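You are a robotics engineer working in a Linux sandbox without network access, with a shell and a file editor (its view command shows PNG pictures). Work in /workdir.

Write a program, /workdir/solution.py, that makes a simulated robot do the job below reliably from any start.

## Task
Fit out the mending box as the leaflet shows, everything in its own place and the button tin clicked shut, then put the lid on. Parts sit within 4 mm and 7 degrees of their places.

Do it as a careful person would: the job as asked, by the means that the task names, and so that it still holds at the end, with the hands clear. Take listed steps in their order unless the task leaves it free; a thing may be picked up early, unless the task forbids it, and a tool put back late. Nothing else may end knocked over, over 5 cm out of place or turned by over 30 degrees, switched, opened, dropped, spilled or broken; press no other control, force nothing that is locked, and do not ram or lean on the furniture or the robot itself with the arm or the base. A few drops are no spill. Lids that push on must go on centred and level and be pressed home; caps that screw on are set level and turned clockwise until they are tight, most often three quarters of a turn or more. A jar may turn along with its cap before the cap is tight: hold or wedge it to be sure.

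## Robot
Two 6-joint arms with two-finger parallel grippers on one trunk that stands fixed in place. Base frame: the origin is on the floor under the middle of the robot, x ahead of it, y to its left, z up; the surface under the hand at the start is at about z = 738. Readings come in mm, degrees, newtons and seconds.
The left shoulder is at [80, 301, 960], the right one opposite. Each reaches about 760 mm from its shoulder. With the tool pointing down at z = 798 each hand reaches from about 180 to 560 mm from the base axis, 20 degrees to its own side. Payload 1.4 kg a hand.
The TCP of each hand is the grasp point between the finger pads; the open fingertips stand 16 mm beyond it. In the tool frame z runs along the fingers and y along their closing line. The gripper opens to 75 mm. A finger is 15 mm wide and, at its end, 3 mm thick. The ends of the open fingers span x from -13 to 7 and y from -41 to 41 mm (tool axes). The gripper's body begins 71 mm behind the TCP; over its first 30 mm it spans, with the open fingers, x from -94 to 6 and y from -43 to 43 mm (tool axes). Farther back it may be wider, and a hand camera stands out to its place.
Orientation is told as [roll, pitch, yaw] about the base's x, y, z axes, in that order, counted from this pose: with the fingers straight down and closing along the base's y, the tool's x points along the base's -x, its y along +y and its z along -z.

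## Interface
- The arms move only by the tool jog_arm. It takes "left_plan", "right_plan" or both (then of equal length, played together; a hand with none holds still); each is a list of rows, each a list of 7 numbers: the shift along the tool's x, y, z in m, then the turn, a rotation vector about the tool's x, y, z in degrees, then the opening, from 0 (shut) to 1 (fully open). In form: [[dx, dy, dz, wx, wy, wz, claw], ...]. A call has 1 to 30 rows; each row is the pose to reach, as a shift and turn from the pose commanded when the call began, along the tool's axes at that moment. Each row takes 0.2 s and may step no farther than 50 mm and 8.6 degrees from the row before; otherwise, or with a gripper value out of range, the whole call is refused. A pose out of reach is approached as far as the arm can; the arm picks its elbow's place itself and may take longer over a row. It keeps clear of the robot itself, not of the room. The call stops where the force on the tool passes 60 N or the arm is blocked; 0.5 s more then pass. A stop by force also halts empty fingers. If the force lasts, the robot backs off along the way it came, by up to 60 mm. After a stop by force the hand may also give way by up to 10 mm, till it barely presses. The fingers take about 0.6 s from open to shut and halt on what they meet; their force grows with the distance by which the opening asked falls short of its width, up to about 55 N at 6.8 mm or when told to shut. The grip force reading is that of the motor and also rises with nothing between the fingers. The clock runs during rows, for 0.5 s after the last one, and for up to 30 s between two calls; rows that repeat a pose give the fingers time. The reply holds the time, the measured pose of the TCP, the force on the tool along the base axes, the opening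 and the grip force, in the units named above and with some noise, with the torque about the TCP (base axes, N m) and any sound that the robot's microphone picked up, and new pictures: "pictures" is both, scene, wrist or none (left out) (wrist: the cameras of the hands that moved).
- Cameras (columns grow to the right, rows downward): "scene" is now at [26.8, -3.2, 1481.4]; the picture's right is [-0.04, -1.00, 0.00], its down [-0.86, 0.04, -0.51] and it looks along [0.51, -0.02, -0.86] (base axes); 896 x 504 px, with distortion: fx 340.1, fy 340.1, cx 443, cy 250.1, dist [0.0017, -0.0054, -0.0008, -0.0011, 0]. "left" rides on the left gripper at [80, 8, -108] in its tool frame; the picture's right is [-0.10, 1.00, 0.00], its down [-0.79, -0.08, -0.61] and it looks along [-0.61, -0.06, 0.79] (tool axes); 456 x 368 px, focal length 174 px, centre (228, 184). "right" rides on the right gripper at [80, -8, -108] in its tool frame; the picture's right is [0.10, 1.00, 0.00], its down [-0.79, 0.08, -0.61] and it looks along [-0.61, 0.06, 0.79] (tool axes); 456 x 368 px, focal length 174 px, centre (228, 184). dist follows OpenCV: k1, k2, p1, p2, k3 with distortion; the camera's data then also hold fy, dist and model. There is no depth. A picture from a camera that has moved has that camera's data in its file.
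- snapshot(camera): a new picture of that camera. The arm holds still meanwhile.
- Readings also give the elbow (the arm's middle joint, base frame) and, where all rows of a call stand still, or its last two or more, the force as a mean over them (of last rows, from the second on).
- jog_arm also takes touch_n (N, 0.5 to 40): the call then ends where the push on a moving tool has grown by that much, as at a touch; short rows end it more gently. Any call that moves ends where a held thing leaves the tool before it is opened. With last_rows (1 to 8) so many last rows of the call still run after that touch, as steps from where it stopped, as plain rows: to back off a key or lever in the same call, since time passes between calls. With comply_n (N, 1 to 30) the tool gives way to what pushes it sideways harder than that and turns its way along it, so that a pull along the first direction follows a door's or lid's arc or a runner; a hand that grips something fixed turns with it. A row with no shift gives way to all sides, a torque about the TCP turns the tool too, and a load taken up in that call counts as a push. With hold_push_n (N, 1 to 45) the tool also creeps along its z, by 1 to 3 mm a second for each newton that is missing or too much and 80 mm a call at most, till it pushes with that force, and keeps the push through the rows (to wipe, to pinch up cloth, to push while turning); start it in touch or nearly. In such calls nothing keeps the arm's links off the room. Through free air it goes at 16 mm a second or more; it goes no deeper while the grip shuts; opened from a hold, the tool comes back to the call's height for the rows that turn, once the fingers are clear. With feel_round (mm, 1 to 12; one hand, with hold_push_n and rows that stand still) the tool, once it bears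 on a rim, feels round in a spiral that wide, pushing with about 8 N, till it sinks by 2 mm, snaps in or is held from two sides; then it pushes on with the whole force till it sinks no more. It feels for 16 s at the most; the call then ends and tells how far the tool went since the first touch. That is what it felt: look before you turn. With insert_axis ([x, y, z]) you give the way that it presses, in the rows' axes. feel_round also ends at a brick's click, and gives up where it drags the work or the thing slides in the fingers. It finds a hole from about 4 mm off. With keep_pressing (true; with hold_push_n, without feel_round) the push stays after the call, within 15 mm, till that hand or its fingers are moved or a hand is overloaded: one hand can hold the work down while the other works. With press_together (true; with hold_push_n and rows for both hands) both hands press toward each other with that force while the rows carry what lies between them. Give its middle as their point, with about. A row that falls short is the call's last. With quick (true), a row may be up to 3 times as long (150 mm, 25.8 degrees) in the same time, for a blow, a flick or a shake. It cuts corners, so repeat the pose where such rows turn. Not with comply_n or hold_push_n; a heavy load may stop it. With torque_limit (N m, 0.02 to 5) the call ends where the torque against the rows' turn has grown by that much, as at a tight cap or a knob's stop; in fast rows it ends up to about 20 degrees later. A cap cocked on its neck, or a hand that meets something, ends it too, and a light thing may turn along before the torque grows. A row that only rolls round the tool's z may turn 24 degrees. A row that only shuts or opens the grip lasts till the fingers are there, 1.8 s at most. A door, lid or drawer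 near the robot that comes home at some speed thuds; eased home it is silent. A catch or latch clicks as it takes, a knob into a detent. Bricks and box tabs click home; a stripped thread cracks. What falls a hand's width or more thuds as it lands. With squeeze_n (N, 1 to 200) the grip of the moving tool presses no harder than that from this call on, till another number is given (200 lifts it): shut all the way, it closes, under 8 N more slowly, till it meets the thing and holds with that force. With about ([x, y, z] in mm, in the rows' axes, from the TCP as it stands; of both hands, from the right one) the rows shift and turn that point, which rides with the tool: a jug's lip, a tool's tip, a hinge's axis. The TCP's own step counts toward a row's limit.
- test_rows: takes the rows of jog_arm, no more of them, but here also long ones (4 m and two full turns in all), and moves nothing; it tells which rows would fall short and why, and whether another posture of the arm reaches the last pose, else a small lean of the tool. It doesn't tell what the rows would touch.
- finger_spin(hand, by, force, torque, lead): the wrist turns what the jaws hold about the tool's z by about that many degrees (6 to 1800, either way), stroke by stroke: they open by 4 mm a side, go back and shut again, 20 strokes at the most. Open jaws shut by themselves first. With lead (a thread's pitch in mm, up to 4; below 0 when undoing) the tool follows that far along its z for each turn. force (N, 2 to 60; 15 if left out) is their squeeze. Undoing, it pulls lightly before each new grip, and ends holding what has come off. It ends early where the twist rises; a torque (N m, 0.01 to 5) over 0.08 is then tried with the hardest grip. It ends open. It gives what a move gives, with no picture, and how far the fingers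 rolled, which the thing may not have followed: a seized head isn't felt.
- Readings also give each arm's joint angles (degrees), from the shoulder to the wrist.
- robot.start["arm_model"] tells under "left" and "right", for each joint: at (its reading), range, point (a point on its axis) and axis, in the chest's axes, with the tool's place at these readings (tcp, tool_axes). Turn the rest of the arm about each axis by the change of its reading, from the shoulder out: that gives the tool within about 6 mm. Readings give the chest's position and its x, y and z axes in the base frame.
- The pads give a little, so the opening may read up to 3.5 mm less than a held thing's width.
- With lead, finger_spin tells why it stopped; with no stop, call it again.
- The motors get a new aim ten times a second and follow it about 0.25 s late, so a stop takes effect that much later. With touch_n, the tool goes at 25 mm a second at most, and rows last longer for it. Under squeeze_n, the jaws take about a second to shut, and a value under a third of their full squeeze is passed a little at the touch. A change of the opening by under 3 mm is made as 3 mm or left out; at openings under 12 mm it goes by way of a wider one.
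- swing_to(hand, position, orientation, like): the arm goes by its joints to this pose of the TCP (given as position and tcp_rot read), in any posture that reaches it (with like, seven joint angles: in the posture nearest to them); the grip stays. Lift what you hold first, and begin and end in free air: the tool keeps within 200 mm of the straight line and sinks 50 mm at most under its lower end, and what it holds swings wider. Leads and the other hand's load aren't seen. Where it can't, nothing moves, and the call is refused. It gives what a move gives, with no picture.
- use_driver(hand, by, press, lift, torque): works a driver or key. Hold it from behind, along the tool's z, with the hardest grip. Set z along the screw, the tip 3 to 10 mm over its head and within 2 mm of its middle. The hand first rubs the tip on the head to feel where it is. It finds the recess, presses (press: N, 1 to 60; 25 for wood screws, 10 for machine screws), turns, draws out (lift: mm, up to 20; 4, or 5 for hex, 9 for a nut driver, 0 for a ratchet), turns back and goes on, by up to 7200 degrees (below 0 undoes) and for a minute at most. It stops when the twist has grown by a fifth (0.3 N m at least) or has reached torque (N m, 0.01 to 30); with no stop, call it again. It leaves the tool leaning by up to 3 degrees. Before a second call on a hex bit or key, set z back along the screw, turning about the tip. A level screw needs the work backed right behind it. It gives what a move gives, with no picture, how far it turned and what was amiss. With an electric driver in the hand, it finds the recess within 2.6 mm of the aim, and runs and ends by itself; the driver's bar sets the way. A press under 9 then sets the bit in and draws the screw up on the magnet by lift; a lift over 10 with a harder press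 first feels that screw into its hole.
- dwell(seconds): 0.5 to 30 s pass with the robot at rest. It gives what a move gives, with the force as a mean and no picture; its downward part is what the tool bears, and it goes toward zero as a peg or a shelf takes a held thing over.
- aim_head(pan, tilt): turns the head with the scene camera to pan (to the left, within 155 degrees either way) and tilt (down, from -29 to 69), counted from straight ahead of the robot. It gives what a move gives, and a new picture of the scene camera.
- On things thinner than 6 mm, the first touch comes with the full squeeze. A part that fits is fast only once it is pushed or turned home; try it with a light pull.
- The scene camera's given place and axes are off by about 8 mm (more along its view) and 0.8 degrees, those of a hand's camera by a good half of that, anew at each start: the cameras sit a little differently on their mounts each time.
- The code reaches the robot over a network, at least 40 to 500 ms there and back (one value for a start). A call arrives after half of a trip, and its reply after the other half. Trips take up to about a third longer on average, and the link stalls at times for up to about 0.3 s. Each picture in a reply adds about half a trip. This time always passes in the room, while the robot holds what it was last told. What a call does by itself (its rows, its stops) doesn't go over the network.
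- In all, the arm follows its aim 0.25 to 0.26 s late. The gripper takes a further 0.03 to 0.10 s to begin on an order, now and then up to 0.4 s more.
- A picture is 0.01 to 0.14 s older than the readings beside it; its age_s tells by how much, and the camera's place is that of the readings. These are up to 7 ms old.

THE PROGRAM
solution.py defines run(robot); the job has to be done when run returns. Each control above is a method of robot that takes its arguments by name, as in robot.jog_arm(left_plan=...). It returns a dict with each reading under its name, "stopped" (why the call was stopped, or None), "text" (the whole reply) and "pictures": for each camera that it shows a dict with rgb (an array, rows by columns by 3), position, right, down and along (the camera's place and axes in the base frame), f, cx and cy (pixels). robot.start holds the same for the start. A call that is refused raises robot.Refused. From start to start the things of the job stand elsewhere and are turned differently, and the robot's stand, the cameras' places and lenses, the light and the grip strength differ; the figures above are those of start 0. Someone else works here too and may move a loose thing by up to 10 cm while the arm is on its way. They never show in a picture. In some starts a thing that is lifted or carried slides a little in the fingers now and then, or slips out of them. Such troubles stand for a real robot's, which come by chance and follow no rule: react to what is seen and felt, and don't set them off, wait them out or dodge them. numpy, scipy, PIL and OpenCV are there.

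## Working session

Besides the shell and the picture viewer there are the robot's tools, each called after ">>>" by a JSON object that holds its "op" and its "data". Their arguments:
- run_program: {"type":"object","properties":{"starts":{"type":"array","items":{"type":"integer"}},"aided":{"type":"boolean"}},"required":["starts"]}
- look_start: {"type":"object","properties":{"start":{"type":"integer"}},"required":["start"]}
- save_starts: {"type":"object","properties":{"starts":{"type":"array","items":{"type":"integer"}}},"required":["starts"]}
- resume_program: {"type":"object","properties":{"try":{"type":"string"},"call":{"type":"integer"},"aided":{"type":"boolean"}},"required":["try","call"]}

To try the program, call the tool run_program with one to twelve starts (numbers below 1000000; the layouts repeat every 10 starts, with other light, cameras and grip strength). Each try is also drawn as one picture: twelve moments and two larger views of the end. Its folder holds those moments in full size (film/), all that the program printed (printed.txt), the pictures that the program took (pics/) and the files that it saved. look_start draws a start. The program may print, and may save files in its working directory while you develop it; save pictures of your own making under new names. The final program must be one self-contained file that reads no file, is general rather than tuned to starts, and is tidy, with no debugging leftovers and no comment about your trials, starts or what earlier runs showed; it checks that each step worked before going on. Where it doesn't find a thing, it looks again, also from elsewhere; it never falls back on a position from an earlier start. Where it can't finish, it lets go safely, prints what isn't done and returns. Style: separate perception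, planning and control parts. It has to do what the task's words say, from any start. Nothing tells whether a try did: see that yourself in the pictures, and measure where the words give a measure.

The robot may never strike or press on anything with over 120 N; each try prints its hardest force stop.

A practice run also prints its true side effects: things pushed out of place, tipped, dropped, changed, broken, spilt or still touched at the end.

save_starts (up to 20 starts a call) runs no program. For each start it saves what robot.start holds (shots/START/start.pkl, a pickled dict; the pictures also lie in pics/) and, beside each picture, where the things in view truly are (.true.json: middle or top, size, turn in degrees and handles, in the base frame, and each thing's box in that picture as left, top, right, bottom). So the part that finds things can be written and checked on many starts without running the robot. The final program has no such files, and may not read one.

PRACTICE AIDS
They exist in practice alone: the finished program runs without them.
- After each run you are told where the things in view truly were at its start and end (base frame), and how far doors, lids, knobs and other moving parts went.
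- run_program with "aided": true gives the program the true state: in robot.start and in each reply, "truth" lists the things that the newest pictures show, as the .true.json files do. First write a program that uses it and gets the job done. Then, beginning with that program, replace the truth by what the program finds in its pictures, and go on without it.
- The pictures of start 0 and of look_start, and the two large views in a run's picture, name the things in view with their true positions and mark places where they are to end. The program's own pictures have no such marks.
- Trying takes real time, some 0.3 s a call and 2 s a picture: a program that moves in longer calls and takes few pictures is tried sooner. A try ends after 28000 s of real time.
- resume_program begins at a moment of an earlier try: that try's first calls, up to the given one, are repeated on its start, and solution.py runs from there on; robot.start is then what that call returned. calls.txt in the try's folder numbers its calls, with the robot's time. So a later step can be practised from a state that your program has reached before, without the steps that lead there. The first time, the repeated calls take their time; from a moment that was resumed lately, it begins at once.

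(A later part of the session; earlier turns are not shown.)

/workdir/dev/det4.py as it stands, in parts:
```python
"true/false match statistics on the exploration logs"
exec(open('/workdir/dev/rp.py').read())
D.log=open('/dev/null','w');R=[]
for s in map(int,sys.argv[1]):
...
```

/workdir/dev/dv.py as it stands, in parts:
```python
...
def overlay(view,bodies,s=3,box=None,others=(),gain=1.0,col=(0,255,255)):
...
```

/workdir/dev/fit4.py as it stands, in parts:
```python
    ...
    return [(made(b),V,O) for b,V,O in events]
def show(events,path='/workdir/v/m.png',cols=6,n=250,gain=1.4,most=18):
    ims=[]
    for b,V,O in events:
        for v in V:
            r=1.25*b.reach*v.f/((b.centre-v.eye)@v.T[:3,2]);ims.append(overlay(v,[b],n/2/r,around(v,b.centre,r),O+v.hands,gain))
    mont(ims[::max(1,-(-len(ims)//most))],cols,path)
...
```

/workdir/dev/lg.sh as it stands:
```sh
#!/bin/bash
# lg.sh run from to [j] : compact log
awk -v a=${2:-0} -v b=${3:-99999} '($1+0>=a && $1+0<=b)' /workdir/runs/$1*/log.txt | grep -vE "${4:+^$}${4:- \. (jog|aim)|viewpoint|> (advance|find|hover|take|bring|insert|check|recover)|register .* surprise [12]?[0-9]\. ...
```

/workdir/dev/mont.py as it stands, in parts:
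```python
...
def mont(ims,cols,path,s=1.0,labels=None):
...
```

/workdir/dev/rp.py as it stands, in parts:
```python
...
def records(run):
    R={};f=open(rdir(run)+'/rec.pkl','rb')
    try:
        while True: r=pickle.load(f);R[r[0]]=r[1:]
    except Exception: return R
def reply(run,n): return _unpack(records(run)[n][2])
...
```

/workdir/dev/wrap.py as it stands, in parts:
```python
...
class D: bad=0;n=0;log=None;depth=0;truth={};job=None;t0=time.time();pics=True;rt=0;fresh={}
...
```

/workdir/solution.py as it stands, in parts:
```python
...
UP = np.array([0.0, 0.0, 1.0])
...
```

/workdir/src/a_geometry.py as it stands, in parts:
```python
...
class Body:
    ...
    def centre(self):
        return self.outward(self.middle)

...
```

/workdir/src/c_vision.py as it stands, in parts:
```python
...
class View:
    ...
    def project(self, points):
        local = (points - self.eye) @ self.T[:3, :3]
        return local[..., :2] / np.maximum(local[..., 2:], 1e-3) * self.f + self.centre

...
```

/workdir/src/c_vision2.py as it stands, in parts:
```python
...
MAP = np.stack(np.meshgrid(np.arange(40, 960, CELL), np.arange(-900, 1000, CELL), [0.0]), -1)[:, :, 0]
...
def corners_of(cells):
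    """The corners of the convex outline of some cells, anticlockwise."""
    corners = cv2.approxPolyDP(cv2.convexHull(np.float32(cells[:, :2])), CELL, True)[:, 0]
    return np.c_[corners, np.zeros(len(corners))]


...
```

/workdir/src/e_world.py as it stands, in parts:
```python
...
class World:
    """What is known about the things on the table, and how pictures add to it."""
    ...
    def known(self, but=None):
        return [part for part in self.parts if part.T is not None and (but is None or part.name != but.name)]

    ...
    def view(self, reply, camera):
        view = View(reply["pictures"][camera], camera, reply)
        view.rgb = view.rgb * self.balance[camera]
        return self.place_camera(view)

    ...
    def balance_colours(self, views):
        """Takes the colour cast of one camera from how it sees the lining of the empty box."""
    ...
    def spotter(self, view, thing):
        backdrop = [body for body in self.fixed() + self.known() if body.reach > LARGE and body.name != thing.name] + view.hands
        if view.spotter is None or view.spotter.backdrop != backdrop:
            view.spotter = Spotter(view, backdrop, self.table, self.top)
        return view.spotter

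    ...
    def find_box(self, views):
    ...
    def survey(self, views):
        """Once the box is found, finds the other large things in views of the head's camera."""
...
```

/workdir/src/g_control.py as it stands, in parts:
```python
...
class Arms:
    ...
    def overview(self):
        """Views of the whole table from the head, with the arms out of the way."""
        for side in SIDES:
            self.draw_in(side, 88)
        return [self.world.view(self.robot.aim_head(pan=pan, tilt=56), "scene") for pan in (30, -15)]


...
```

>>> {"op": "run_program", "data": {"starts": [10,11,12,13,14,15,16,17,18,19], "aided": true}}

```text
start 10: the program ran to its end; ended at 993 s after 360 calls; force stops 0; side effects: none; picture: runs/020_start10/film.png
truly, at the start (base frame, mm): mending box middle [511.0, 52.0, 765.0], turned -90.0 degrees; long divider middle [469.0, -212.0, 764.0], turned -4.0 degrees; short divider middle [430.0, -156.0, 764.0], turned -4.0 degrees; short divider middle [514.0, -189.0, 764.0], turned -4.0 degrees; mending box lid middle [461.0, -322.0, 775.0], turned -4.0 degrees; white thread reel middle [443.0, 274.0, 768.0], turned -99.0 degrees; yellow thread reel middle [412.0, 274.0, 768.0], turned 169.0 degrees; red thread reel middle [572.0, 525.0, 762.0], turned -126.0 degrees; green thread reel middle [527.0, 378.0, 768.0], turned -91.0 degrees; blue thread reel middle [608.0, 298.0, 768.0], turned -126.0 degrees; black thread reel middle [734.0, 431.0, 762.0], turned 2.0 degrees; gold thimble middle [357.0, 294.0, 752.0], turned -99.0 degrees; silver thimble middle [390.0, 505.0, 746.0], turned 19.0 degrees; green needle case middle [465.0, 287.0, 773.0], turned 120.0 degrees; purple needle case middle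 [430.0, 497.0, 754.0], turned -175.0 degrees; pin cushion middle [527.0, 442.0, 769.0], turned -91.0 degrees
truly, at the end (base frame, mm): mending box middle [512.0, 51.0, 765.0], turned -90.0 degrees; long divider middle [531.0, 51.0, 767.0], turned 90.0 degrees; short divider middle [512.0, 94.0, 767.0], turned 0.0 degrees; short divider middle [512.0, 7.0, 767.0], turned 0.0 degrees; mending box lid middle [461.0, -322.0, 775.0], turned -4.0 degrees; white thread reel middle [443.0, 273.0, 768.0], turned -101.0 degrees; yellow thread reel middle [412.0, 274.0, 768.0], turned 169.0 degrees; red thread reel middle [563.0, 71.0, 772.0], turned -180.0 degrees; green thread reel middle [527.0, 378.0, 768.0], turned -91.0 degrees; blue thread reel middle [563.0, -16.0, 772.0], turned 158.0 degrees; black thread reel middle [563.0, -55.0, 772.0], turned -14.0 degrees; gold thimble middle [357.0, 294.0, 752.0], turned -99.0 degrees; silver thimble middle [390.0, 505.0, 746.0], turned 19.0 degrees; green needle case middle [465.0, 287.0, 773.0], turned 120.0 degrees; purple needle case middle [430.0, 497.0, 753.0], turned -175.0 degrees; pin cushion middle [527.0, 442.0, 769.0], turned -91.0 degrees
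stopped

start 11: the program ran to its end; ended at 702 s after 271 calls; force stops 0; side effects: none; picture: runs/020_start11/film.png
truly, at the start (base frame, mm): mending box middle [530.0, 41.0, 764.0], turned -98.0 degrees; long divider middle [495.0, -216.0, 761.0], turned -7.0 degrees; short divider middle [459.0, -159.0, 761.0], turned -7.0 degrees; short divider middle [541.0, -195.0, 761.0], turned -7.0 degrees; mending box lid middle [483.0, -317.0, 773.0], turned -7.0 degrees; white thread reel middle [586.0, 244.0, 767.0], turned -43.0 degrees; yellow thread reel middle [511.0, 259.0, 767.0], turned -13.0 degrees; red thread reel middle [652.0, 427.0, 767.0], turned -59.0 degrees; green thread reel middle [569.0, 389.0, 767.0], turned -97.0 degrees; blue thread reel middle [628.0, 247.0, 767.0], turned -97.0 degrees; black thread reel middle [807.0, 378.0, 761.0], turned 119.0 degrees; gold thimble middle [372.0, 260.0, 752.0], turned -169.0 degrees; silver thimble middle [448.0, 436.0, 749.0], turned -141.0 degrees; green needle case middle [508.0, 320.0, 772.0], turned -81.0 degrees; purple needle case middle [501.0, 464.0, 772.0], turned -97.0 degrees; pin cushion middle [577.0, 455.0, 768.0], turned -97.0 degrees
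truly, at the end (base frame, mm): mending box middle [530.0, 41.0, 764.0], turned -98.0 degrees; long divider middle [550.0, 38.0, 766.0], turned 82.0 degrees; short divider middle [537.0, 85.0, 766.0], turned -8.0 degrees; short divider middle [524.0, -4.0, 766.0], turned -8.0 degrees; mending box lid middle [483.0, -317.0, 773.0], turned -7.0 degrees; white thread reel middle [599.0, 142.0, 771.0], turned -103.0 degrees; yellow thread reel middle [593.0, 101.0, 771.0], turned -113.0 degrees; red thread reel middle [586.0, 53.0, 771.0], turned -172.0 degrees; green thread reel middle [580.0, 13.0, 771.0], turned -158.0 degrees; blue thread reel middle [573.0, -35.0, 771.0], turned -165.0 degrees; black thread reel middle [807.0, 378.0, 761.0], turned 119.0 degrees; gold thimble middle [372.0, 260.0, 752.0], turned -169.0 degrees; silver thimble middle [448.0, 436.0, 749.0], turned -141.0 degrees; green needle case middle [508.0, 320.0, 772.0], turned -81.0 degrees; purple needle case middle [501.0, 464.0, 772.0], turned -97.0 degrees; pin cushion middle [577.0, 455.0, 768.0], turned -97.0 degrees
stopped

start 12: the program ran to its end; ended at 1245 s after 502 calls; force stops 0; side effects: none; picture: runs/020_start12/film.png
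truly, at the start (base frame, mm): mending box middle [531.0, 27.0, 767.0], turned -94.0 degrees; long divider middle [498.0, -239.0, 765.0], turned 0.0 degrees; short divider middle [449.0, -188.0, 765.0], turned 0.0 degrees; short divider middle [546.0, -213.0, 765.0], turned 0.0 degrees; mending box lid middle [498.0, -347.0, 776.0], turned 0.0 degrees; white thread reel middle [583.0, 304.0, 757.0], turned -4.0 degrees; yellow thread reel middle [389.0, 242.0, 770.0], turned -129.0 degrees; red thread reel middle [764.0, 350.0, 764.0], turned -32.0 degrees; green thread reel middle [541.0, 368.0, 770.0], turned -14.0 degrees; blue thread reel middle [682.0, -19.0, 764.0], turned -172.0 degrees; black thread reel middle [735.0, 399.0, 764.0], turned 99.0 degrees; gold thimble middle [322.0, 273.0, 748.0], turned -51.0 degrees; silver thimble middle [400.0, 384.0, 753.0], turned -49.0 degrees; green needle case middle [585.0, 363.0, 775.0], turned -43.0 degrees; purple needle case middle [485.0, 436.0, 775.0], turned -91.0 degrees; pin cushion middle [555.0, 434.0, 771.0], turned -91.0 degrees
truly, at the end (base frame, mm): mending box middle [531.0, 27.0, 767.0], turned -95.0 degrees; long divider middle [549.0, 26.0, 769.0], turned 85.0 degrees; short divider middle [534.0, 69.0, 769.0], turned -5.0 degrees; short divider middle [528.0, -14.0, 769.0], turned -5.0 degrees; mending box lid middle [498.0, -347.0, 776.0], turned 0.0 degrees; white thread reel middle [589.0, 126.0, 773.0], turned -12.0 degrees; yellow thread reel middle [586.0, 87.0, 773.0], turned 148.0 degrees; red thread reel middle [582.0, 42.0, 773.0], turned -96.0 degrees; green thread reel middle [579.0, 4.0, 773.0], turned -87.0 degrees; blue thread reel middle [575.0, -41.0, 773.0], turned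 -158.0 degrees; black thread reel middle [572.0, -80.0, 773.0], turned 57.0 degrees; gold thimble middle [537.0, 129.0, 786.0], turned -95.0 degrees; silver thimble middle [400.0, 384.0, 753.0], turned -49.0 degrees; green needle case middle [529.0, 46.0, 778.0], turned -78.0 degrees; purple needle case middle [527.0, 9.0, 778.0], turned -111.0 degrees; pin cushion middle [617.0, 403.0, 771.0], turned -91.0 degrees
stopped

start 13: the program ran to its end; ended at 1751 s after 624 calls; force stops 0; side effects: none; picture: runs/020_start13/film.png
truly, at the start (base frame, mm): mending box middle [407.0, 14.0, 772.0], turned -109.0 degrees; long divider middle [347.0, -236.0, 770.0], turned -16.0 degrees; short divider middle [319.0, -171.0, 770.0], turned -16.0 degrees; short divider middle [398.0, -222.0, 770.0], turned -16.0 degrees; mending box lid middle [315.0, -347.0, 781.0], turned -16.0 degrees; white thread reel middle [489.0, 215.0, 775.0], turned -105.0 degrees; yellow thread reel middle [439.0, 221.0, 775.0], turned -150.0 degrees; red thread reel middle [688.0, 293.0, 769.0], turned 36.0 degrees; green thread reel middle [524.0, 346.0, 775.0], turned -105.0 degrees; blue thread reel middle [591.0, 238.0, 775.0], turned 166.0 degrees; black thread reel middle [788.0, 337.0, 769.0], turned 4.0 degrees; gold thimble middle [384.0, 236.0, 758.0], turned 165.0 degrees; silver thimble middle [428.0, 469.0, 760.0], turned 7.0 degrees; green needle case middle [427.0, 325.0, 781.0], turned 15.0 degrees; purple needle case middle [490.0, 456.0, 781.0], turned -76.0 degrees; pin cushion middle [541.0, 411.0, 776.0], turned -105.0 degrees
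truly, at the end (base frame, mm): mending box middle [408.0, 14.0, 772.0], turned -109.0 degrees; long divider middle [427.0, 8.0, 774.0], turned 71.0 degrees; short divider middle [422.0, 57.0, 774.0], turned -19.0 degrees; short divider middle [392.0, -29.0, 774.0], turned -19.0 degrees; mending box lid middle [407.0, 14.0, 822.0], turned 71.0 degrees; white thread reel middle [496.0, 103.0, 779.0], turned -132.0 degrees; yellow thread reel middle [482.0, 62.0, 779.0], turned 117.0 degrees; red thread reel middle [465.0, 17.0, 779.0], turned -66.0 degrees; green thread reel middle [451.0, -23.0, 779.0], turned -132.0 degrees; blue thread reel middle [436.0, -70.0, 779.0], turned 63.0 degrees; black thread reel middle [421.0, -109.0, 779.0], turned 30.0 degrees; gold thimble middle [442.0, 120.0, 794.0], turned 86.0 degrees; silver thimble middle [428.0, 83.0, 794.0], turned -42.0 degrees; green needle case middle [411.0, 35.0, 785.0], turned 101.0 degrees; purple needle case middle [398.0, -4.0, 785.0], turned -117.0 degrees; pin cushion middle [388.0, 118.0, 781.0], turned -169.0 degrees

start 14: the program ran to its end; ended at 51 s after 11 calls; force stops 0; side effects: none; picture: runs/020_start14/film.png
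truly, at the start (base frame, mm): mending box middle [389.0, 184.0, 779.0], turned -80.0 degrees; long divider middle [406.0, -73.0, 776.0], turned 11.0 degrees; short divider middle [348.0, -22.0, 776.0], turned 13.0 degrees; short divider middle [419.0, -39.0, 776.0], turned 11.0 degrees; mending box lid middle [426.0, -197.0, 795.0], turned 11.0 degrees; white thread reel middle [364.0, 389.0, 782.0], turned -80.0 degrees; yellow thread reel middle [254.0, 384.0, 782.0], turned 66.0 degrees; red thread reel middle [387.0, 684.0, 776.0], turned 64.0 degrees; green thread reel middle [339.0, 527.0, 782.0], turned -80.0 degrees; blue thread reel middle [500.0, 467.0, 776.0], turned -9.0 degrees; black thread reel middle [485.0, 691.0, 776.0], turned 16.0 degrees; gold thimble middle [187.0, 346.0, 764.0], turned -77.0 degrees; silver thimble middle [150.0, 527.0, 767.0], turned 135.0 degrees; green needle case middle [278.0, 466.0, 788.0], turned -125.0 degrees; purple needle case middle [248.0, 582.0, 788.0], turned -80.0 degrees; pin cushion middle [326.0, 596.0, 783.0], turned -80.0 degrees
truly, at the end (base frame, mm): mending box middle [389.0, 184.0, 779.0], turned -80.0 degrees; long divider middle [406.0, -73.0, 776.0], turned 11.0 degrees; short divider middle [348.0, -22.0, 776.0], turned 13.0 degrees; short divider middle [419.0, -39.0, 776.0], turned 11.0 degrees; mending box lid middle [426.0, -197.0, 795.0], turned 11.0 degrees; white thread reel middle [364.0, 389.0, 782.0], turned -80.0 degrees; yellow thread reel middle [254.0, 384.0, 782.0], turned 66.0 degrees; red thread reel middle [387.0, 684.0, 776.0], turned 64.0 degrees; green thread reel middle [339.0, 527.0, 782.0], turned -80.0 degrees; blue thread reel middle [500.0, 467.0, 776.0],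 turned -9.0 degrees; black thread reel middle [485.0, 691.0, 776.0], turned 16.0 degrees; gold thimble middle [187.0, 346.0, 764.0], turned -77.0 degrees; silver thimble middle [150.0, 527.0, 767.0], turned 135.0 degrees; green needle case middle [278.0, 466.0, 788.0], turned -125.0 degrees; purple needle case middle [248.0, 582.0, 788.0], turned -80.0 degrees; pin cushion middle [326.0, 596.0, 783.0], turned -80.0 degrees
Not done: the mending box is not fitted out (there is no clear way for the hand).

start 15: the program ran to its end; ended at 771 s after 301 calls; force stops 0; side effects: none; picture: runs/020_start15/film.png
truly, at the start (base frame, mm): mending box middle [478.0, -118.0, 773.0], turned -102.0 degrees; long divider middle [380.0, -354.0, 771.0], turned -14.0 degrees; short divider middle [351.0, -292.0, 771.0], turned -14.0 degrees; short divider middle [427.0, -338.0, 771.0], turned -14.0 degrees; mending box lid middle [355.0, -458.0, 783.0], turned -14.0 degrees; white thread reel middle [532.0, 83.0, 776.0], turned -102.0 degrees; yellow thread reel middle [456.0, 127.0, 776.0], turned 60.0 degrees; red thread reel middle [604.0, 205.0, 776.0], turned 143.0 degrees; green thread reel middle [560.0, 218.0, 776.0], turned -102.0 degrees; blue thread reel middle [632.0, 49.0, 776.0], turned 6.0 degrees; black thread reel middle [801.0, 194.0, 770.0], turned 161.0 degrees; gold thimble middle [386.0, 264.0, 758.0], turned 94.0 degrees; silver thimble middle [392.0, 90.0, 761.0], turned -119.0 degrees; green needle case middle [469.0, 167.0, 782.0], turned -102.0 degrees; purple needle case middle [494.0, 333.0, 782.0], turned -163.0 degrees; pin cushion middle [574.0, 286.0, 777.0], turned -102.0 degrees
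truly, at the end (base frame, mm): mending box middle [478.0, -118.0, 773.0], turned -102.0 degrees; long divider middle [498.0, -122.0, 775.0], turned 78.0 degrees; short divider middle [468.0, -163.0, 775.0], turned -12.0 degrees; short divider middle [488.0, -73.0, 775.0], turned -12.0 degrees; mending box lid middle [355.0, -458.0, 783.0], turned -14.0 degrees; white thread reel middle [556.0, -18.0, 780.0], turned -131.0 degrees; yellow thread reel middle [547.0, -60.0, 780.0], turned 64.0 degrees; red thread reel middle [537.0, -108.0, 780.0], turned 177.0 degrees; green thread reel middle [528.0, -150.0, 780.0], turned -136.0 degrees; blue thread reel middle [517.0, -199.0, 780.0], turned 106.0 degrees; black thread reel middle [801.0, 194.0, 770.0], turned 161.0 degrees; gold thimble middle [386.0, 264.0, 758.0], turned 94.0 degrees; silver thimble middle [392.0, 90.0, 761.0], turned -119.0 degrees; green needle case middle [469.0, 167.0, 782.0], turned -102.0 degrees; purple needle case middle [494.0, 333.0, 782.0], turned -163.0 degrees; pin cushion middle [574.0, 286.0, 777.0], turned -102.0 degrees
stopped

start 16: the program ran to its end; ended at 110 s after 29 calls; force stops 0; side effects: none; picture: runs/020_start16/film.png
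truly, at the start (base frame, mm): mending box middle [448.0, 4.0, 775.0], turned 172.0 degrees; long divider middle [404.0, -254.0, 774.0], turned -12.0 degrees; short divider middle [369.0, -188.0, 774.0], turned -12.0 degrees; short divider middle [457.0, -237.0, 774.0], turned -12.0 degrees; mending box lid middle [379.0, -371.0, 785.0], turned -12.0 degrees; white thread reel middle [500.0, 180.0, 778.0], turned -102.0 degrees; yellow thread reel middle [455.0, 207.0, 778.0], turned 4.0 degrees; red thread reel middle [797.0, 226.0, 772.0], turned 163.0 degrees; green thread reel middle [527.0, 305.0, 778.0], turned -102.0 degrees; blue thread reel middle [578.0, 211.0, 778.0], turned -136.0 degrees; black thread reel middle [726.0, 417.0, 772.0], turned -145.0 degrees; gold thimble middle [403.0, 361.0, 764.0], turned 176.0 degrees; silver thimble middle [395.0, 414.0, 776.0], turned -64.0 degrees; green needle case middle [443.0, 257.0, 783.0], turned -102.0 degrees; purple needle case middle [469.0, 382.0, 783.0], turned -102.0 degrees; pin cushion middle [540.0, 367.0, 779.0], turned -102.0 degrees
truly, at the end (base frame, mm): mending box middle [448.0, 4.0, 775.0], turned 172.0 degrees; long divider middle [404.0, -254.0, 774.0], turned -12.0 degrees; short divider middle [369.0, -188.0, 774.0], turned -12.0 degrees; short divider middle [457.0, -237.0, 774.0], turned -12.0 degrees; mending box lid middle [379.0, -371.0, 785.0], turned -12.0 degrees; white thread reel middle [500.0, 180.0, 778.0], turned -102.0 degrees; yellow thread reel middle [455.0, 207.0, 778.0], turned 4.0 degrees; red thread reel middle [797.0, 226.0, 772.0], turned 163.0 degrees; green thread reel middle [527.0, 305.0, 778.0], turned -102.0 degrees; blue thread reel middle [578.0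, 211.0, 778.0], turned -136.0 degrees; black thread reel middle [726.0, 417.0, 772.0], turned -145.0 degrees; gold thimble middle [403.0, 361.0, 764.0], turned 176.0 degrees; silver thimble middle [395.0, 414.0, 776.0], turned -64.0 degrees; green needle case middle [443.0, 257.0, 783.0], turned -102.0 degrees; purple needle case middle [469.0, 382.0, 783.0], turned -102.0 degrees; pin cushion middle [540.0, 367.0, 779.0], turned -102.0 degrees
Not done: the mending box is not fitted out (there is no clear way for the hand).

start 17: the program ran to its end; ended at 713 s after 203 calls; force stops 0; side effects: none; picture: runs/020_start17/film.png
truly, at the start (base frame, mm): mending box middle [518.0, 61.0, 772.0], turned -104.0 degrees; long divider middle [405.0, -203.0, 770.0], turned -14.0 degrees; short divider middle [372.0, -136.0, 770.0], turned -14.0 degrees; short divider middle [459.0, -187.0, 770.0], turned -14.0 degrees; mending box lid middle [376.0, -320.0, 781.0], turned -14.0 degrees; white thread reel middle [550.0, 248.0, 775.0], turned -103.0 degrees; yellow thread reel middle [419.0, 261.0, 775.0], turned -87.0 degrees; red thread reel middle [799.0, 323.0, 769.0], turned -134.0 degrees; green thread reel middle [577.0, 371.0, 775.0], turned -102.0 degrees; blue thread reel middle [692.0, 248.0, 769.0], turned 177.0 degrees; black thread reel middle [615.0, 390.0, 762.0], turned -113.0 degrees; gold thimble middle [351.0, 191.0, 752.0], turned 163.0 degrees; silver thimble middle [492.0, 447.0, 758.0], turned -113.0 degrees; green needle case middle [461.0, 324.0, 780.0], turned 27.0 degrees; purple needle case middle [534.0, 330.0, 780.0], turned 1.0 degrees; pin cushion middle [592.0, 433.0, 776.0], turned -103.0 degrees
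truly, at the end (base frame, mm): mending box middle [518.0, 61.0, 772.0], turned -104.0 degrees; long divider middle [405.0, -203.0, 770.0], turned -14.0 degrees; short divider middle [372.0, -136.0, 770.0], turned -14.0 degrees; short divider middle [459.0, -187.0, 770.0], turned -14.0 degrees; mending box lid middle [376.0, -320.0, 781.0], turned -14.0 degrees; white thread reel middle [550.0, 248.0, 775.0], turned -103.0 degrees; yellow thread reel middle [419.0, 261.0, 775.0], turned -87.0 degrees; red thread reel middle [799.0, 323.0, 769.0], turned -134.0 degrees; green thread reel middle [577.0, 371.0, 775.0], turned -102.0 degrees; blue thread reel middle [692.0, 248.0, 769.0], turned 177.0 degrees; black thread reel middle [615.0, 390.0, 762.0], turned -113.0 degrees; gold thimble middle [351.0, 191.0, 752.0], turned 163.0 degrees; silver thimble middle [492.0, 447.0, 758.0], turned -113.0 degrees; green needle case middle [461.0, 324.0, 780.0], turned 27.0 degrees; purple needle case middle [534.0, 330.0, 780.0], turned 1.0 degrees; pin cushion middle [592.0, 433.0, 776.0], turned -103.0 degrees
stopped

start 18: the program ran to its end; ended at 699 s after 211 calls; force stops 0; side effects: mb long on the floor; mb box is still touched; picture: runs/020_start18/film.png
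truly, at the start (base frame, mm): mending box middle [425.0, 60.0, 774.0], turned -100.0 degrees; long divider middle [354.0, -180.0, 772.0], turned -14.0 degrees; short divider middle [325.0, -114.0, 772.0], turned -14.0 degrees; short divider middle [403.0, -163.0, 772.0], turned -14.0 degrees; mending box lid middle [324.0, -295.0, 783.0], turned -14.0 degrees; white thread reel middle [490.0, 243.0, 776.0], turned -102.0 degrees; yellow thread reel middle [377.0, 264.0, 776.0], turned 78.0 degrees; red thread reel middle [776.0, 454.0, 771.0], turned -166.0 degrees; green thread reel middle [517.0, 368.0, 776.0], turned -102.0 degrees; blue thread reel middle [652.0, 258.0, 771.0], turned 54.0 degrees; black thread reel middle [721.0, 349.0, 771.0], turned 147.0 degrees; gold thimble middle [435.0, 273.0, 762.0], turned -115.0 degrees; silver thimble middle [410.0, 519.0, 754.0], turned -178.0 degrees; green needle case middle [406.0, 321.0, 782.0], turned -176.0 degrees; purple needle case middle [459.0, 445.0, 782.0], turned -102.0 degrees; pin cushion middle [530.0, 430.0, 778.0], turned -102.0 degrees
truly, at the end (base frame, mm): mending box middle [174.0, 28.0, 756.0], turned -67.0 degrees; long divider middle [385.0, -561.0, 8.0], turned 37.0 degrees; short divider middle [364.0, -122.0, 772.0], turned -15.0 degrees; short divider middle [404.0, -164.0, 772.0], turned -15.0 degrees; mending box lid middle [324.0, -295.0, 783.0], turned -15.0 degrees; white thread reel middle [490.0, 243.0, 776.0], turned -102.0 degrees; yellow thread reel middle [377.0, 264.0, 776.0], turned 78.0 degrees; red thread reel middle [776.0, 454.0, 771.0], turned -166.0 degrees; green thread reel middle [517.0, 368.0, 776.0], turned -102.0 degrees; blue thread reel middle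 [652.0, 258.0, 771.0], turned 54.0 degrees; black thread reel middle [721.0, 349.0, 771.0], turned 147.0 degrees; gold thimble middle [435.0, 273.0, 762.0], turned -115.0 degrees; silver thimble middle [410.0, 519.0, 754.0], turned -178.0 degrees; green needle case middle [406.0, 321.0, 782.0], turned -176.0 degrees; purple needle case middle [459.0, 445.0, 782.0], turned -102.0 degrees; pin cushion middle [530.0, 430.0, 778.0], turned -102.0 degrees
stopped

start 19: the program ran to its end; ended at 603 s after 237 calls; force stops 0; side effects: none; picture: runs/020_start19/film.png
truly, at the start (base frame, mm): mending box middle [539.0, 122.0, 770.0], turned 11.0 degrees; long divider middle [570.0, -145.0, 768.0], turned 11.0 degrees; short divider middle [512.0, -100.0, 768.0], turned 11.0 degrees; short divider middle [612.0, -109.0, 768.0], turned 11.0 degrees; mending box lid middle [591.0, -252.0, 780.0], turned 11.0 degrees; white thread reel middle [452.0, 326.0, 773.0], turned -157.0 degrees; yellow thread reel middle [372.0, 382.0, 773.0], turned -37.0 degrees; red thread reel middle [720.0, 567.0, 767.0], turned 147.0 degrees; green thread reel middle [530.0, 451.0, 773.0], turned -93.0 degrees; blue thread reel middle [577.0, 318.0, 773.0], turned -59.0 degrees; black thread reel middle [538.0, 590.0, 767.0], turned 102.0 degrees; gold thimble middle [335.0, 309.0, 755.0], turned 87.0 degrees; silver thimble middle [399.0, 562.0, 757.0], turned 114.0 degrees; green needle case middle [429.0, 370.0, 779.0], turned 169.0 degrees; purple needle case middle [475.0, 522.0, 779.0], turned 121.0 degrees; pin cushion middle [534.0, 522.0, 775.0], turned -93.0 degrees
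truly, at the end (base frame, mm): mending box middle [539.0, 121.0, 770.0], turned 11.0 degrees; long divider middle [535.0, 142.0, 772.0], turned 11.0 degrees; short divider middle [476.0, 109.0, 793.0], turned 101.0 degrees; short divider middle [492.0, 113.0, 772.0], turned 101.0 degrees; mending box lid middle [591.0, -252.0, 780.0], turned 11.0 degrees; white thread reel middle [452.0, 326.0, 773.0], turned -157.0 degrees; yellow thread reel middle [372.0, 382.0, 773.0], turned -37.0 degrees; red thread reel middle [720.0, 567.0, 767.0], turned 147.0 degrees; green thread reel middle [530.0, 451.0, 773.0], turned -93.0 degrees; blue thread reel middle [577.0, 318.0, 773.0], turned -59.0 degrees; black thread reel middle [538.0, 590.0, 767.0], turned 102.0 degrees; gold thimble middle [335.0, 309.0, 755.0], turned 87.0 degrees; silver thimble middle [399.0, 562.0, 757.0], turned 114.0 degrees; green needle case middle [429.0, 370.0, 779.0], turned 169.0 degrees; purple needle case middle [475.0, 522.0, 779.0], turned 121.0 degrees; pin cushion middle [534.0, 522.0, 775.0], turned -93.0 degrees
stopped
```

```bash
cd /workdir; sort -k2 -n /tmp/mon.txt | tail -1; cat > dev/mis.sh <<'E'
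#!/bin/bash
for d in /workdir/runs/$1_*; do echo "== $(basename $d)"; awk '/ATTEMPT/{sub(/.*ATTEMPT /,"");sub(/ [0-9.]+ real.*/,"");p=$0} /MISHAP/{n=$1;sub(/.*MISHAP /,"");k=p": "$0; if(k==last){printf " %s",n} else {printf "%s%s @%s",(last?"\n":""),k,n}; last=k} /END/{e=$0;sub(/.*END /,"",e);c=gsub(/'"'"'/,"",e)/2;if(c>4)sub(/\[.*\]/,c" left",e);printf "%s%s\n",(last?"\n":""),e} /Error/{print}' $d/log.txt; done
E
chmod +x dev/mis.sh; dev/mis.sh 020
```

```text
06:16:36 2218 5.85 1.85 0.71 10/167 5867
== 020_start10
yellow reel: take the fingers met something @200
white reel: hover no hand can get it to its place @238
green reel: take it is no longer where it was @262
yellow reel: take the fingers met something @271
white reel: hover no hand can get it to its place @299
green reel: find it was not found @360
13 left real 1218 cpu 147
== 020_start11
black reel: hover no hand can get it to its place @237 239 241 243 256 271
11 left real 947 cpu 116
== 020_start12
red reel: take the fingers met something @184
white reel: take the fingers met something @217
blue reel: hover it is no longer where it was @221
white reel: take the fingers met something @256 295
silver thimble: hover no hand can get it to its place @502
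7 left real 1605 cpu 179
== 020_start13
green needle case: find the arm met something on its way @367
[] real 2079 cpu 221
== 020_start14
19 left real 108 cpu 24
== 020_start15
black reel: hover no hand can get it to its place @281 283 286 288 290 301
11 left real 988 cpu 142
== 020_start16
19 left real 147 cpu 28
== 020_start17
long divider: find it was not found @98 149 199
long divider: find the arm met something on its way @201 202 203
19 left real 823 cpu 189
== 020_start18
long divider: insert the box was not where it had been @103
long divider: bring the arm met something on its way @105 107
long divider: find the box was not where it had been @147 179 211
19 left real 1161 cpu 185
== 020_start19
long divider: hover no hand can get it to its place @59 61
long divider: take the fingers met something @79
short divider 1: insert it does not go into its holder @231
short divider 1: bring it cannot be put down as it is held @232 233
18 left real 811 cpu 140
```

```bash
cd /workdir && W=330 dev/lg.sh 020_start14 0 11 j | grep -v " jog \| aim "; echo; W=330 dev/lg.sh 020_start16 0 29 j | grep -v " jog \| aim \|viewpoint" | tail -12
```

```text
7 register scene agr 0.88 surprise 4.9 box [387.8 190.2 748.1 -79.7]
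7 register scene agr 0.89 surprise 3.5 box [392.4 185.9 750.1 -79.5]
7 survey [('box', [392.0, 186.0, 780.0]), ('platform', [-74.0, 0.0, 1045.0]), ('notions tray', [306.0, 493.0, 768.0]), ('tray', [423.0, -140.0, 756.0]), ('leaflet', [361.0, -595.0, 870.0]), ('leaflet', [651.0, 335.0, 895.0]), ('basket', [558.0, 848.0, 810.0]), ('box lid', [438.0, -203.0, 785.0])] [10.6s]
7 viewpoint right cost 4.7 [433 135 926] tilt 38
7 path right room -5
9 path right room -5
11 path right room -5
11 END ['long divider', 'short divider 1', 'short divider 2', 'white reel', 'yellow reel', 'red reel', 'green reel', 'blue reel', 'black reel', 'green needle case', 'purple needle case', 'gold thimble', 'silver thimble', 'button tin', 'pin cushion', 'tin lid', 'darning mushroom', 'tape measure', 'box lid'] real 108 cpu 24

7 survey [('box', [457.0, 4.0, 769.0]), ('platform', [-74.0, 0.0, 1045.0]), ('notions tray', [492.0, 288.0, 760.0]), ('tray', [400.0, -330.0, 748.0]), ('leaflet', [759.0, -102.0, 889.0]), ('basket', [810.0, 653.0, 801.0]), ('leaflet', [289.0, 415.0, 920.0]), ('leaflet', [215.0, -573.0, 787.0]), ('box lid', [389.0, -380.0, 773.0]
15 register right agr 0.83 surprise 1.4 box [450.9 4.3 748.3 172.3]
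15 register right agr 0.85 surprise 2.4 box [451.1 4.2 747.6 172.2]
15 register right agr 0.84 surprise 1.8 box [450.6 4.4 747.7 172.3]
17 register right agr 0.83 surprise 2.2 box [450.8 4.5 747.7 172.3]
20 register right agr 0.86 surprise 15.7 box [449 4.7 748.4 172.3]
22 register right agr 0.83 surprise 2.1 box [449.1 4.5 748.3 172.3]
25 register right agr 0.80 surprise 1.4 box [449.2 4.5 748.3 172.3]
25 path left room -65
27 path left room -30
29 path left room -30
29 END ['long divider', 'short divider 1', 'short divider 2', 'white reel', 'yellow reel', 'red reel', 'green reel', 'blue reel', 'black reel', 'green needle case', 'purple needle case', 'gold thimble', 'silver thimble', 'button tin', 'pin cushion', 'tin lid', 'darning mushroom', 'tape measure', 'box lid'] real 147 cpu 28
```

```bash
cd /workdir && cat src/c_vision2.py | sed -n 1,203p; sed -n 7,20p dev/dv.py; grep -n "def mont" -A6 dev/*.py | head -12
```

```text
UNLIKE = 2.3
CELL = 4.0
MAP = np.stack(np.meshgrid(np.arange(40, 960, CELL), np.arange(-900, 1000, CELL), [0.0]), -1)[:, :, 0]


def chroma(rgb):
    """Two numbers for the hue and depth of a colour, and the logarithm of its brightness."""
    total = rgb.sum(-1, keepdims=True) + 45
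    return np.concatenate([rgb @ np.float32([[0.71, 0.41], [-0.71, 0.41], [0, -0.82]]) / total, np.log(total)], -1)


def tint(rgb):
    """A colour in units of how much the look of one paint varies."""
    c = chroma(rgb)
    depth = np.linalg.norm(c[..., :2], axis=-1, keepdims=True) + 1e-6
    return np.concatenate([2.8 * c[..., :2] * np.arcsinh(depth / 0.1) / depth, 2.2 * c[..., 2:]], -1)


def unlike(gap):
    return np.minimum(np.log1p((gap * gap).sum(-1)), UNLIKE)


def unlike_paint(seen, expected):
    """How badly a tint fits an expected one; it may well be darker, for lying in a shadow."""
    gap = seen - expected
    gap[..., 2] = np.maximum(gap[..., 2], 0.6 * gap[..., 2])
    return unlike(gap)


def pixel_grid(width, height):
    return np.stack(np.meshgrid(np.arange(width), np.arange(height)), -1)


def blurred(image, sigma):
    return cv2.GaussianBlur(np.float32(image), (0, 0), sigma)


def commonest(hues, usual):
    """The most frequent of the hues that are not far from the usual one."""
    weights = np.exp(-0.5 * ((hues - usual) ** 2).sum(1) / 0.028 ** 2)
    counts = np.histogram2d(*(hues - usual).T, 81, [(-0.1, 0.1)] * 2, weights=weights)[0]
    return usual + (np.array(np.unravel_index(blurred(counts, 3).argmax(), counts.shape)) - 40) * 0.2 / 81


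def room_within(area):
    """How far each cell of an area of the map lies from its border."""
    return np.minimum(cv2.distanceTransform(np.uint8(area), cv2.DIST_L2, 5), 1e4) * CELL


def grown(area, distance):
    return room_within(~area) <= distance if distance > 0 else room_within(area) > -distance


def pieces(area, gap=0):
    """The cells of each connected piece of an area, the largest first."""
    labels, count = ndimage.label(grown(area, gap) if gap else area)
    return sorted((MAP[area & (labels == k + 1)] for k in range(count)), key=len, reverse=True)


def corners_of(cells):
    """The corners of the convex outline of some cells, anticlockwise."""
    corners = cv2.approxPolyDP(cv2.convexHull(np.float32(cells[:, :2])), CELL, True)[:, 0]
    return np.c_[corners, np.zeros(len(corners))]


def rectangle_round(points, angle):
    """The corners of the smallest rectangle at an angle that holds the points."""
    local = carry(spin(-angle), points)
    return carry(spin(angle), list(itertools.product(*zip(local.min(0), local.max(0)))))


def covered(outlines):
    """The cells of the map that lie within any of some convex outlines."""
    cells = np.zeros(MAP.shape[:2], np.uint8)
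    for corners in outlines:
        cv2.fillConvexPoly(cells, cv2.convexHull(np.int32(((corners - MAP[0, 0])[:, :2] / CELL).round())), 1)
    return cells > 0


def round_about(places, radius):
    return covered(place + radius * ring(16) for place in places)


def footprints(bodies):
    return covered(body.outward(body.corners) for body in bodies)


class Spotter:
    """Finds things in one view by their colours, where the backdrop does not explain the picture."""

    def __init__(self, view, backdrop, level, top):
        self.view, self.backdrop = view, backdrop
        shape = view.rgb.shape[:2]
        _, expected, owner = trace(backdrop, view.eye, view.rays(pixel_grid(*view.size)).reshape(-1, 3))
        grounds = np.array([body.solids[0].paint for body in backdrop] + ["table"])[owner].reshape(shape)
        colours = chroma(blurred(view.rgb, 0.7))
        strange, light, cover = np.full(shape, UNLIKE), np.zeros(shape), np.full(shape, 1e-3)
        spots = view.on_level(pixel_grid(*view.size), level)[..., :2]
        over_top = view.sample((spots - MAP[0, 0, :2]) / CELL, np.float32(top)) > 0.5
        misfits = {paint: np.full(shape, np.inf) for paint in ("table", "tray")}
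        self.clear, self.vivid = grounds != "hand", np.linalg.norm(colours[..., :2], axis=-1) > 0.2
        for paint in misfits:
            usual, samples = chroma(np.float32(PAINT[paint])), colours[(grounds == paint) & over_top][::7]
            if len(samples) < 50:
                continue
            off = (colours[..., :2] - commonest(samples[:, :2], usual[:2])) / 0.02
            bright = colours[..., 2] > np.median(samples[:, 2]) + 0.33
            misfits[paint] = (off * off).sum(-1) + 2 * bright
            bare = (grounds == paint) & (misfits[paint] < 2)
            for _ in range(2):
                weight, total = blurred(bare, 10) + 1e-4, blurred(bare * (colours[..., 2] - usual[2]), 10)
                brighter = colours[..., 2] - usual[2] - total / weight
                bare &= np.abs(brighter) < 0.3
            light, cover = light + total, cover + weight
            gap = np.dstack([off, np.maximum(brighter, 0) / 0.14, np.minimum(brighter, 0) / 0.55])
            strange = np.minimum(strange, np.where(weight > 0.01, unlike(gap), UNLIKE))
        self.bare = self.clear & (misfits["table"] < np.minimum(misfits["tray"] + 0.5, 2))
        self.like_tray = misfits["tray"] < np.minimum(misfits["table"], 2)
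        light = np.clip(blurred(light, 12) / blurred(cover, 12), -0.8, 0.4)
        self.lit = np.float32(view.rgb * np.exp(-0.8 * light)[..., None])
        built = np.where(np.isin(grounds, ("table", "tray")), UNLIKE, unlike_paint(tint(self.lit), tint(expected).reshape(*shape, 3)))
        built[np.isin(grounds, ("paper", "basket")) | (grounds == "table") & ~over_top] = 1.0
        built[~self.clear] = 0
        self.strange = np.float32(np.minimum(strange, ndimage.minimum_filter(built, 3)))

    def mapped(self, image, level):
        pixels = self.view.project(MAP + UP * level)
        return (self.view.sample(pixels, np.float32(image)) > 0.5) & self.view.shows(pixels)

    def places(self, body, level, others, area, count):
        """Where within an area of the table's map the body's colours gather most."""
        view = self.view
        points = MAP + UP * level
        pixels = view.project(points)
        strange = self.strange.copy()
        for other in others:
            corners = view.project(other.outward(other.corners))
            if np.abs(corners).max() < 5000:
                cv2.fillConvexPoly(strange, cv2.convexHull(np.int32(corners.round())), 0)
        seen = tint(view.sample(pixels, self.lit))
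        shades = tint(np.outer((1, 0.7, 0.45), PAINT[body.paint]))
        gain = view.sample(pixels, strange) - 0.4 - np.min([unlike(seen - shade) for shade in shades], 0)
        gain = np.maximum(gain, 0) * view.shows(pixels) * grown(area, 30)
        width = 0.4 * body.reach / CELL
        gain = (blurred(gain, width) - 0.8 * blurred(gain, 2.2 * width)) * area
        places, least = [], 0.1 * max(gain.max(), 0.02)
        while len(places) < count and gain.max() > least:
            places.append(points[np.unravel_index(gain.argmax(), gain.shape)])
            gain[np.linalg.norm(points - places[-1], axis=-1) < max(0.85 * body.reach, 20)] = 0
        return places


class Patch:
    """A small square of a view around a place, in which poses of a thing are compared with the picture."""

    def __init__(self, spotter, thing, place, others, leeway):
        self.view, self.thing, self.place = view, _, _ = spotter.view, thing, place
        distance, along = length(place - view.eye), unit(place - view.eye)
        self.grain = max(thing.grain, 0.6 * distance / view.f)
        self.width, self.slide = 2 * int(thing.reach * thing.scale * 1.1 / self.grain) + 7, int(leeway / self.grain)
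        right = unit(np.cross(along, view.T[:3, 1]))
        self.axes = np.array([right, np.cross(along, right)]) * self.grain
        size = self.width + 2 * self.slide
        points = place + (pixel_grid(size, size) - size // 2) @ self.axes
        pixels, rays = view.project(points), unit(points - view.eye)
        self.seen = tint(view.sample(pixels, spotter.lit))
        depth, colour, owner = (a.reshape(size, size, *a.shape[1:]) for a in trace(others + spotter.backdrop, view.eye, rays.reshape(-1, 3)))
        explained = np.where((owner >= 0) & (owner < len(others)), 0.7 * unlike_paint(self.seen, tint(colour)), UNLIKE)
        self.strange = np.minimum(view.sample(pixels, spotter.strange), ndimage.minimum_filter(explained, 3))
        self.open = (depth > distance - 0.6 * thing.reach) & view.shows(pixels)
        self.rays = rays[self.slide:size - self.slide, self.slide:size - self.slide].reshape(-1, 3)
        self.gains = {}

    def gain(self, key, colour):
        """How much better than the backdrop this colour explains each pixel, for each slide."""
        if key not in self.gains:
            gain = np.float32((self.strange - 0.3 - unlike_paint(self.seen, tint(colour))) * self.open)
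            self.gains[key] = np.lib.stride_tricks.sliding_window_view(gain, (2 * self.slide + 1,) * 2)
        return self.gains[key]

    def centred(self, T, point):
        """The pose shifted on its level until the thing's middle is seen at a point."""
        middle = self.thing.at(T).centre
        return moved(T, self.view.on_level(self.view.project(point), middle[2]) - middle) if self.slide else T

    def match(self, T):
        """Slides the thing to where it explains most; gives the area explained, the area in view and the pose."""
        T = self.centred(T, self.place)
        _, colour, owner = trace([self.thing.at(T)], self.view.eye, self.rays)
        gap, nearest = ndimage.distance_transform_edt(owner.reshape(-1, self.width) < 0, return_indices=True)
        rows, columns = np.nonzero(gap <= 3)
        colour = colour.reshape(-1, self.width, 3)[tuple(nearest[:, rows, columns])]
        keys, firsts, groups = np.unique(np.round(np.log(colour) * 5) @ [1, 64, 4096], return_index=True, return_inverse=True)
        inside, beside, total = gap[rows, columns] == 0, gap[rows, columns] > 1, np.zeros((2 * self.slide + 1,) * 2)
        for group, (key, first) in enumerate(zip(keys, firsts)):
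            gain, own, rim = self.gain(key, colour[first]), inside & (groups == group), beside & (groups == group)
            total += gain[rows[own], columns[own]].sum(0) - 0.8 * np.maximum(gain[rows[rim], columns[rim]], 0).sum(0)
        down, across = np.unravel_index(total.argmax(), total.shape)
        in_view = self.open[rows[inside] + down, columns[inside] + across].sum()
        T = self.centred(T, self.place + (np.array([across, down]) - self.slide) @ self.axes)
        return total.max() / (UNLIKE - 0.3) * self.grain ** 2, in_view * self.grain ** 2, T
def render(view,bodies,s=1):
    W,H=view.size*s
    g=np.stack(np.meshgrid((np.arange(W)+.5)/s-.5,(np.arange(H)+.5)/s-.5),-1)
    return np.clip(trace(bodies,view.eye,view.rays(g).reshape(-1,3))[1],0,255).reshape(H,W,3).astype(np.uint8)
def overlay(view,bodies,s=3,box=None,others=(),gain=1.0,col=(0,255,255)):
    x0,y0,x1,y1=box if box is not None else (0,0,*view.size)
    M=np.array([[s,0,-x0*s+(s-1)/2],[0,s,-y0*s+(s-1)/2]],float)
    im=cv2.warpAffine(np.clip(view.rgb*gain,0,255).astype(np.uint8),M,(int((x1-x0)*s),int((y1-y0)*s)),flags=cv2.INTER_CUBIC)
    for b in bodies:
        P,Tn=b.edges(view.eye);w=b.outward(P);d=np.linalg.norm(w-view.eye,axis=1)
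        k=(trace(list(bodies)+list(others),view.eye,unit(w-view.eye))[0]>d-.3)&view.shows(view.project(w))
        for p,q in zip(view.project(b.outward(P[k]-.6*Tn[k])),view.project(b.outward(P[k]+.6*Tn[k]))):
            cv2.line(im,tuple(np.int32((M@[*p,1])*16).tolist()),tuple(np.int32((M@[*q,1])*16).tolist()),col,1,cv2.LINE_AA,4)
    return im
dev/mont.py:2:def mont(ims,cols,path,s=1.0,labels=None):
dev/mont.py-3-    out=[]
dev/mont.py-4-    for i,im in enumerate(ims):
dev/mont.py-5-        im=cv2.resize(np.ascontiguousarray(im[...,::-1]),None,fx=s,fy=s,interpolation=cv2.INTER_CUBIC if s>1 else cv2.INTER_AREA)
dev/mont.py-6-        if labels: cv2.putText(im,str(labels[i]),(3,14),0,.5,(0,255,255),1)
dev/mont.py-7-        out.append(im)
dev/mont.py-8-    H=max(i.shape[0] for i in out);W=max(i.shape[1] for i in out)
```

```bash
cd /workdir && cat > dev/sv.py <<'E'
"survey benchmark: python dev/sv.py run..."
exec(open('/workdir/dev/rp.py').read())
D.log=open('/dev/null','w')
ims=[]
for run in sys.argv[1:]:
    R=records(run);ns=[n for n in sorted(R) if R[n][0]=='aim_head'][:2]
    w=World(reply(run,0));V=[w.view(reply(run,n),'scene') for n in ns]
    ok=w.find_box(V);w.balance_colours(V);w.survey(V)
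    c=corners_of(MAP[w.top])
    print(run,ok,'top',np.round(cv2.minAreaRect(np.float32(c[:,:2]))[1]),[(b.name[:4],b.centre.round().astype(int).tolist(),round(float(b.scale),2)) for b in w.trays+w.furniture+w.known()],flush=True)
    for v in V:
        im=overlay(v,w.trays+w.furniture+w.known(),1,gain=1.3)
        sp=w.spotter(v,w.box);im[sp.bare]=im[sp.bare]*[.6,1,.6]
        P=np.vstack([np.linspace(a,b,30) for a,b in zip(c,np.roll(c,1,0))])+UP*w.table
        for p in v.project(P): cv2.circle(im,tuple(np.int32(p).tolist()),1,(255,0,0),-1)
        ims.append(im)
mont(ims,2,'/workdir/v/m.png',float(os.environ.get('S',.9)))
E
python dev/sv.py 020_start14 020_start16 020_start17
```

```text
020_start14 True top [1744.  772.] [('noti', [306, 493, 768], 1.06), ('tray', [423, -140, 756], 1.0), ('leaf', [361, -595, 870], 0.88), ('leaf', [651, 335, 895], 1.04), ('bask', [558, 848, 810], 1.0), ('box ', [438, -203, 785], 1.06)]
020_start16 True top [1480.  772.] [('noti', [492, 288, 760], 0.97), ('tray', [400, -330, 748], 1.0), ('leaf', [759, -102, 889], 1.05), ('bask', [810, 653, 801], 1.0), ('leaf', [289, 415, 920], 1.3), ('leaf', [215, -573, 787], 0.33), ('box ', [389, -380, 773], 0.97)]
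020_start17 True top [1361.  800.] [('noti', [537, 368, 751], 0.96), ('tray', [401, -270, 740], 1.0), ('leaf', [767, 60, 879], 1.04), ('bask', [810, 683, 794], 1.0), ('box ', [392, -319, 765], 0.96)]
```

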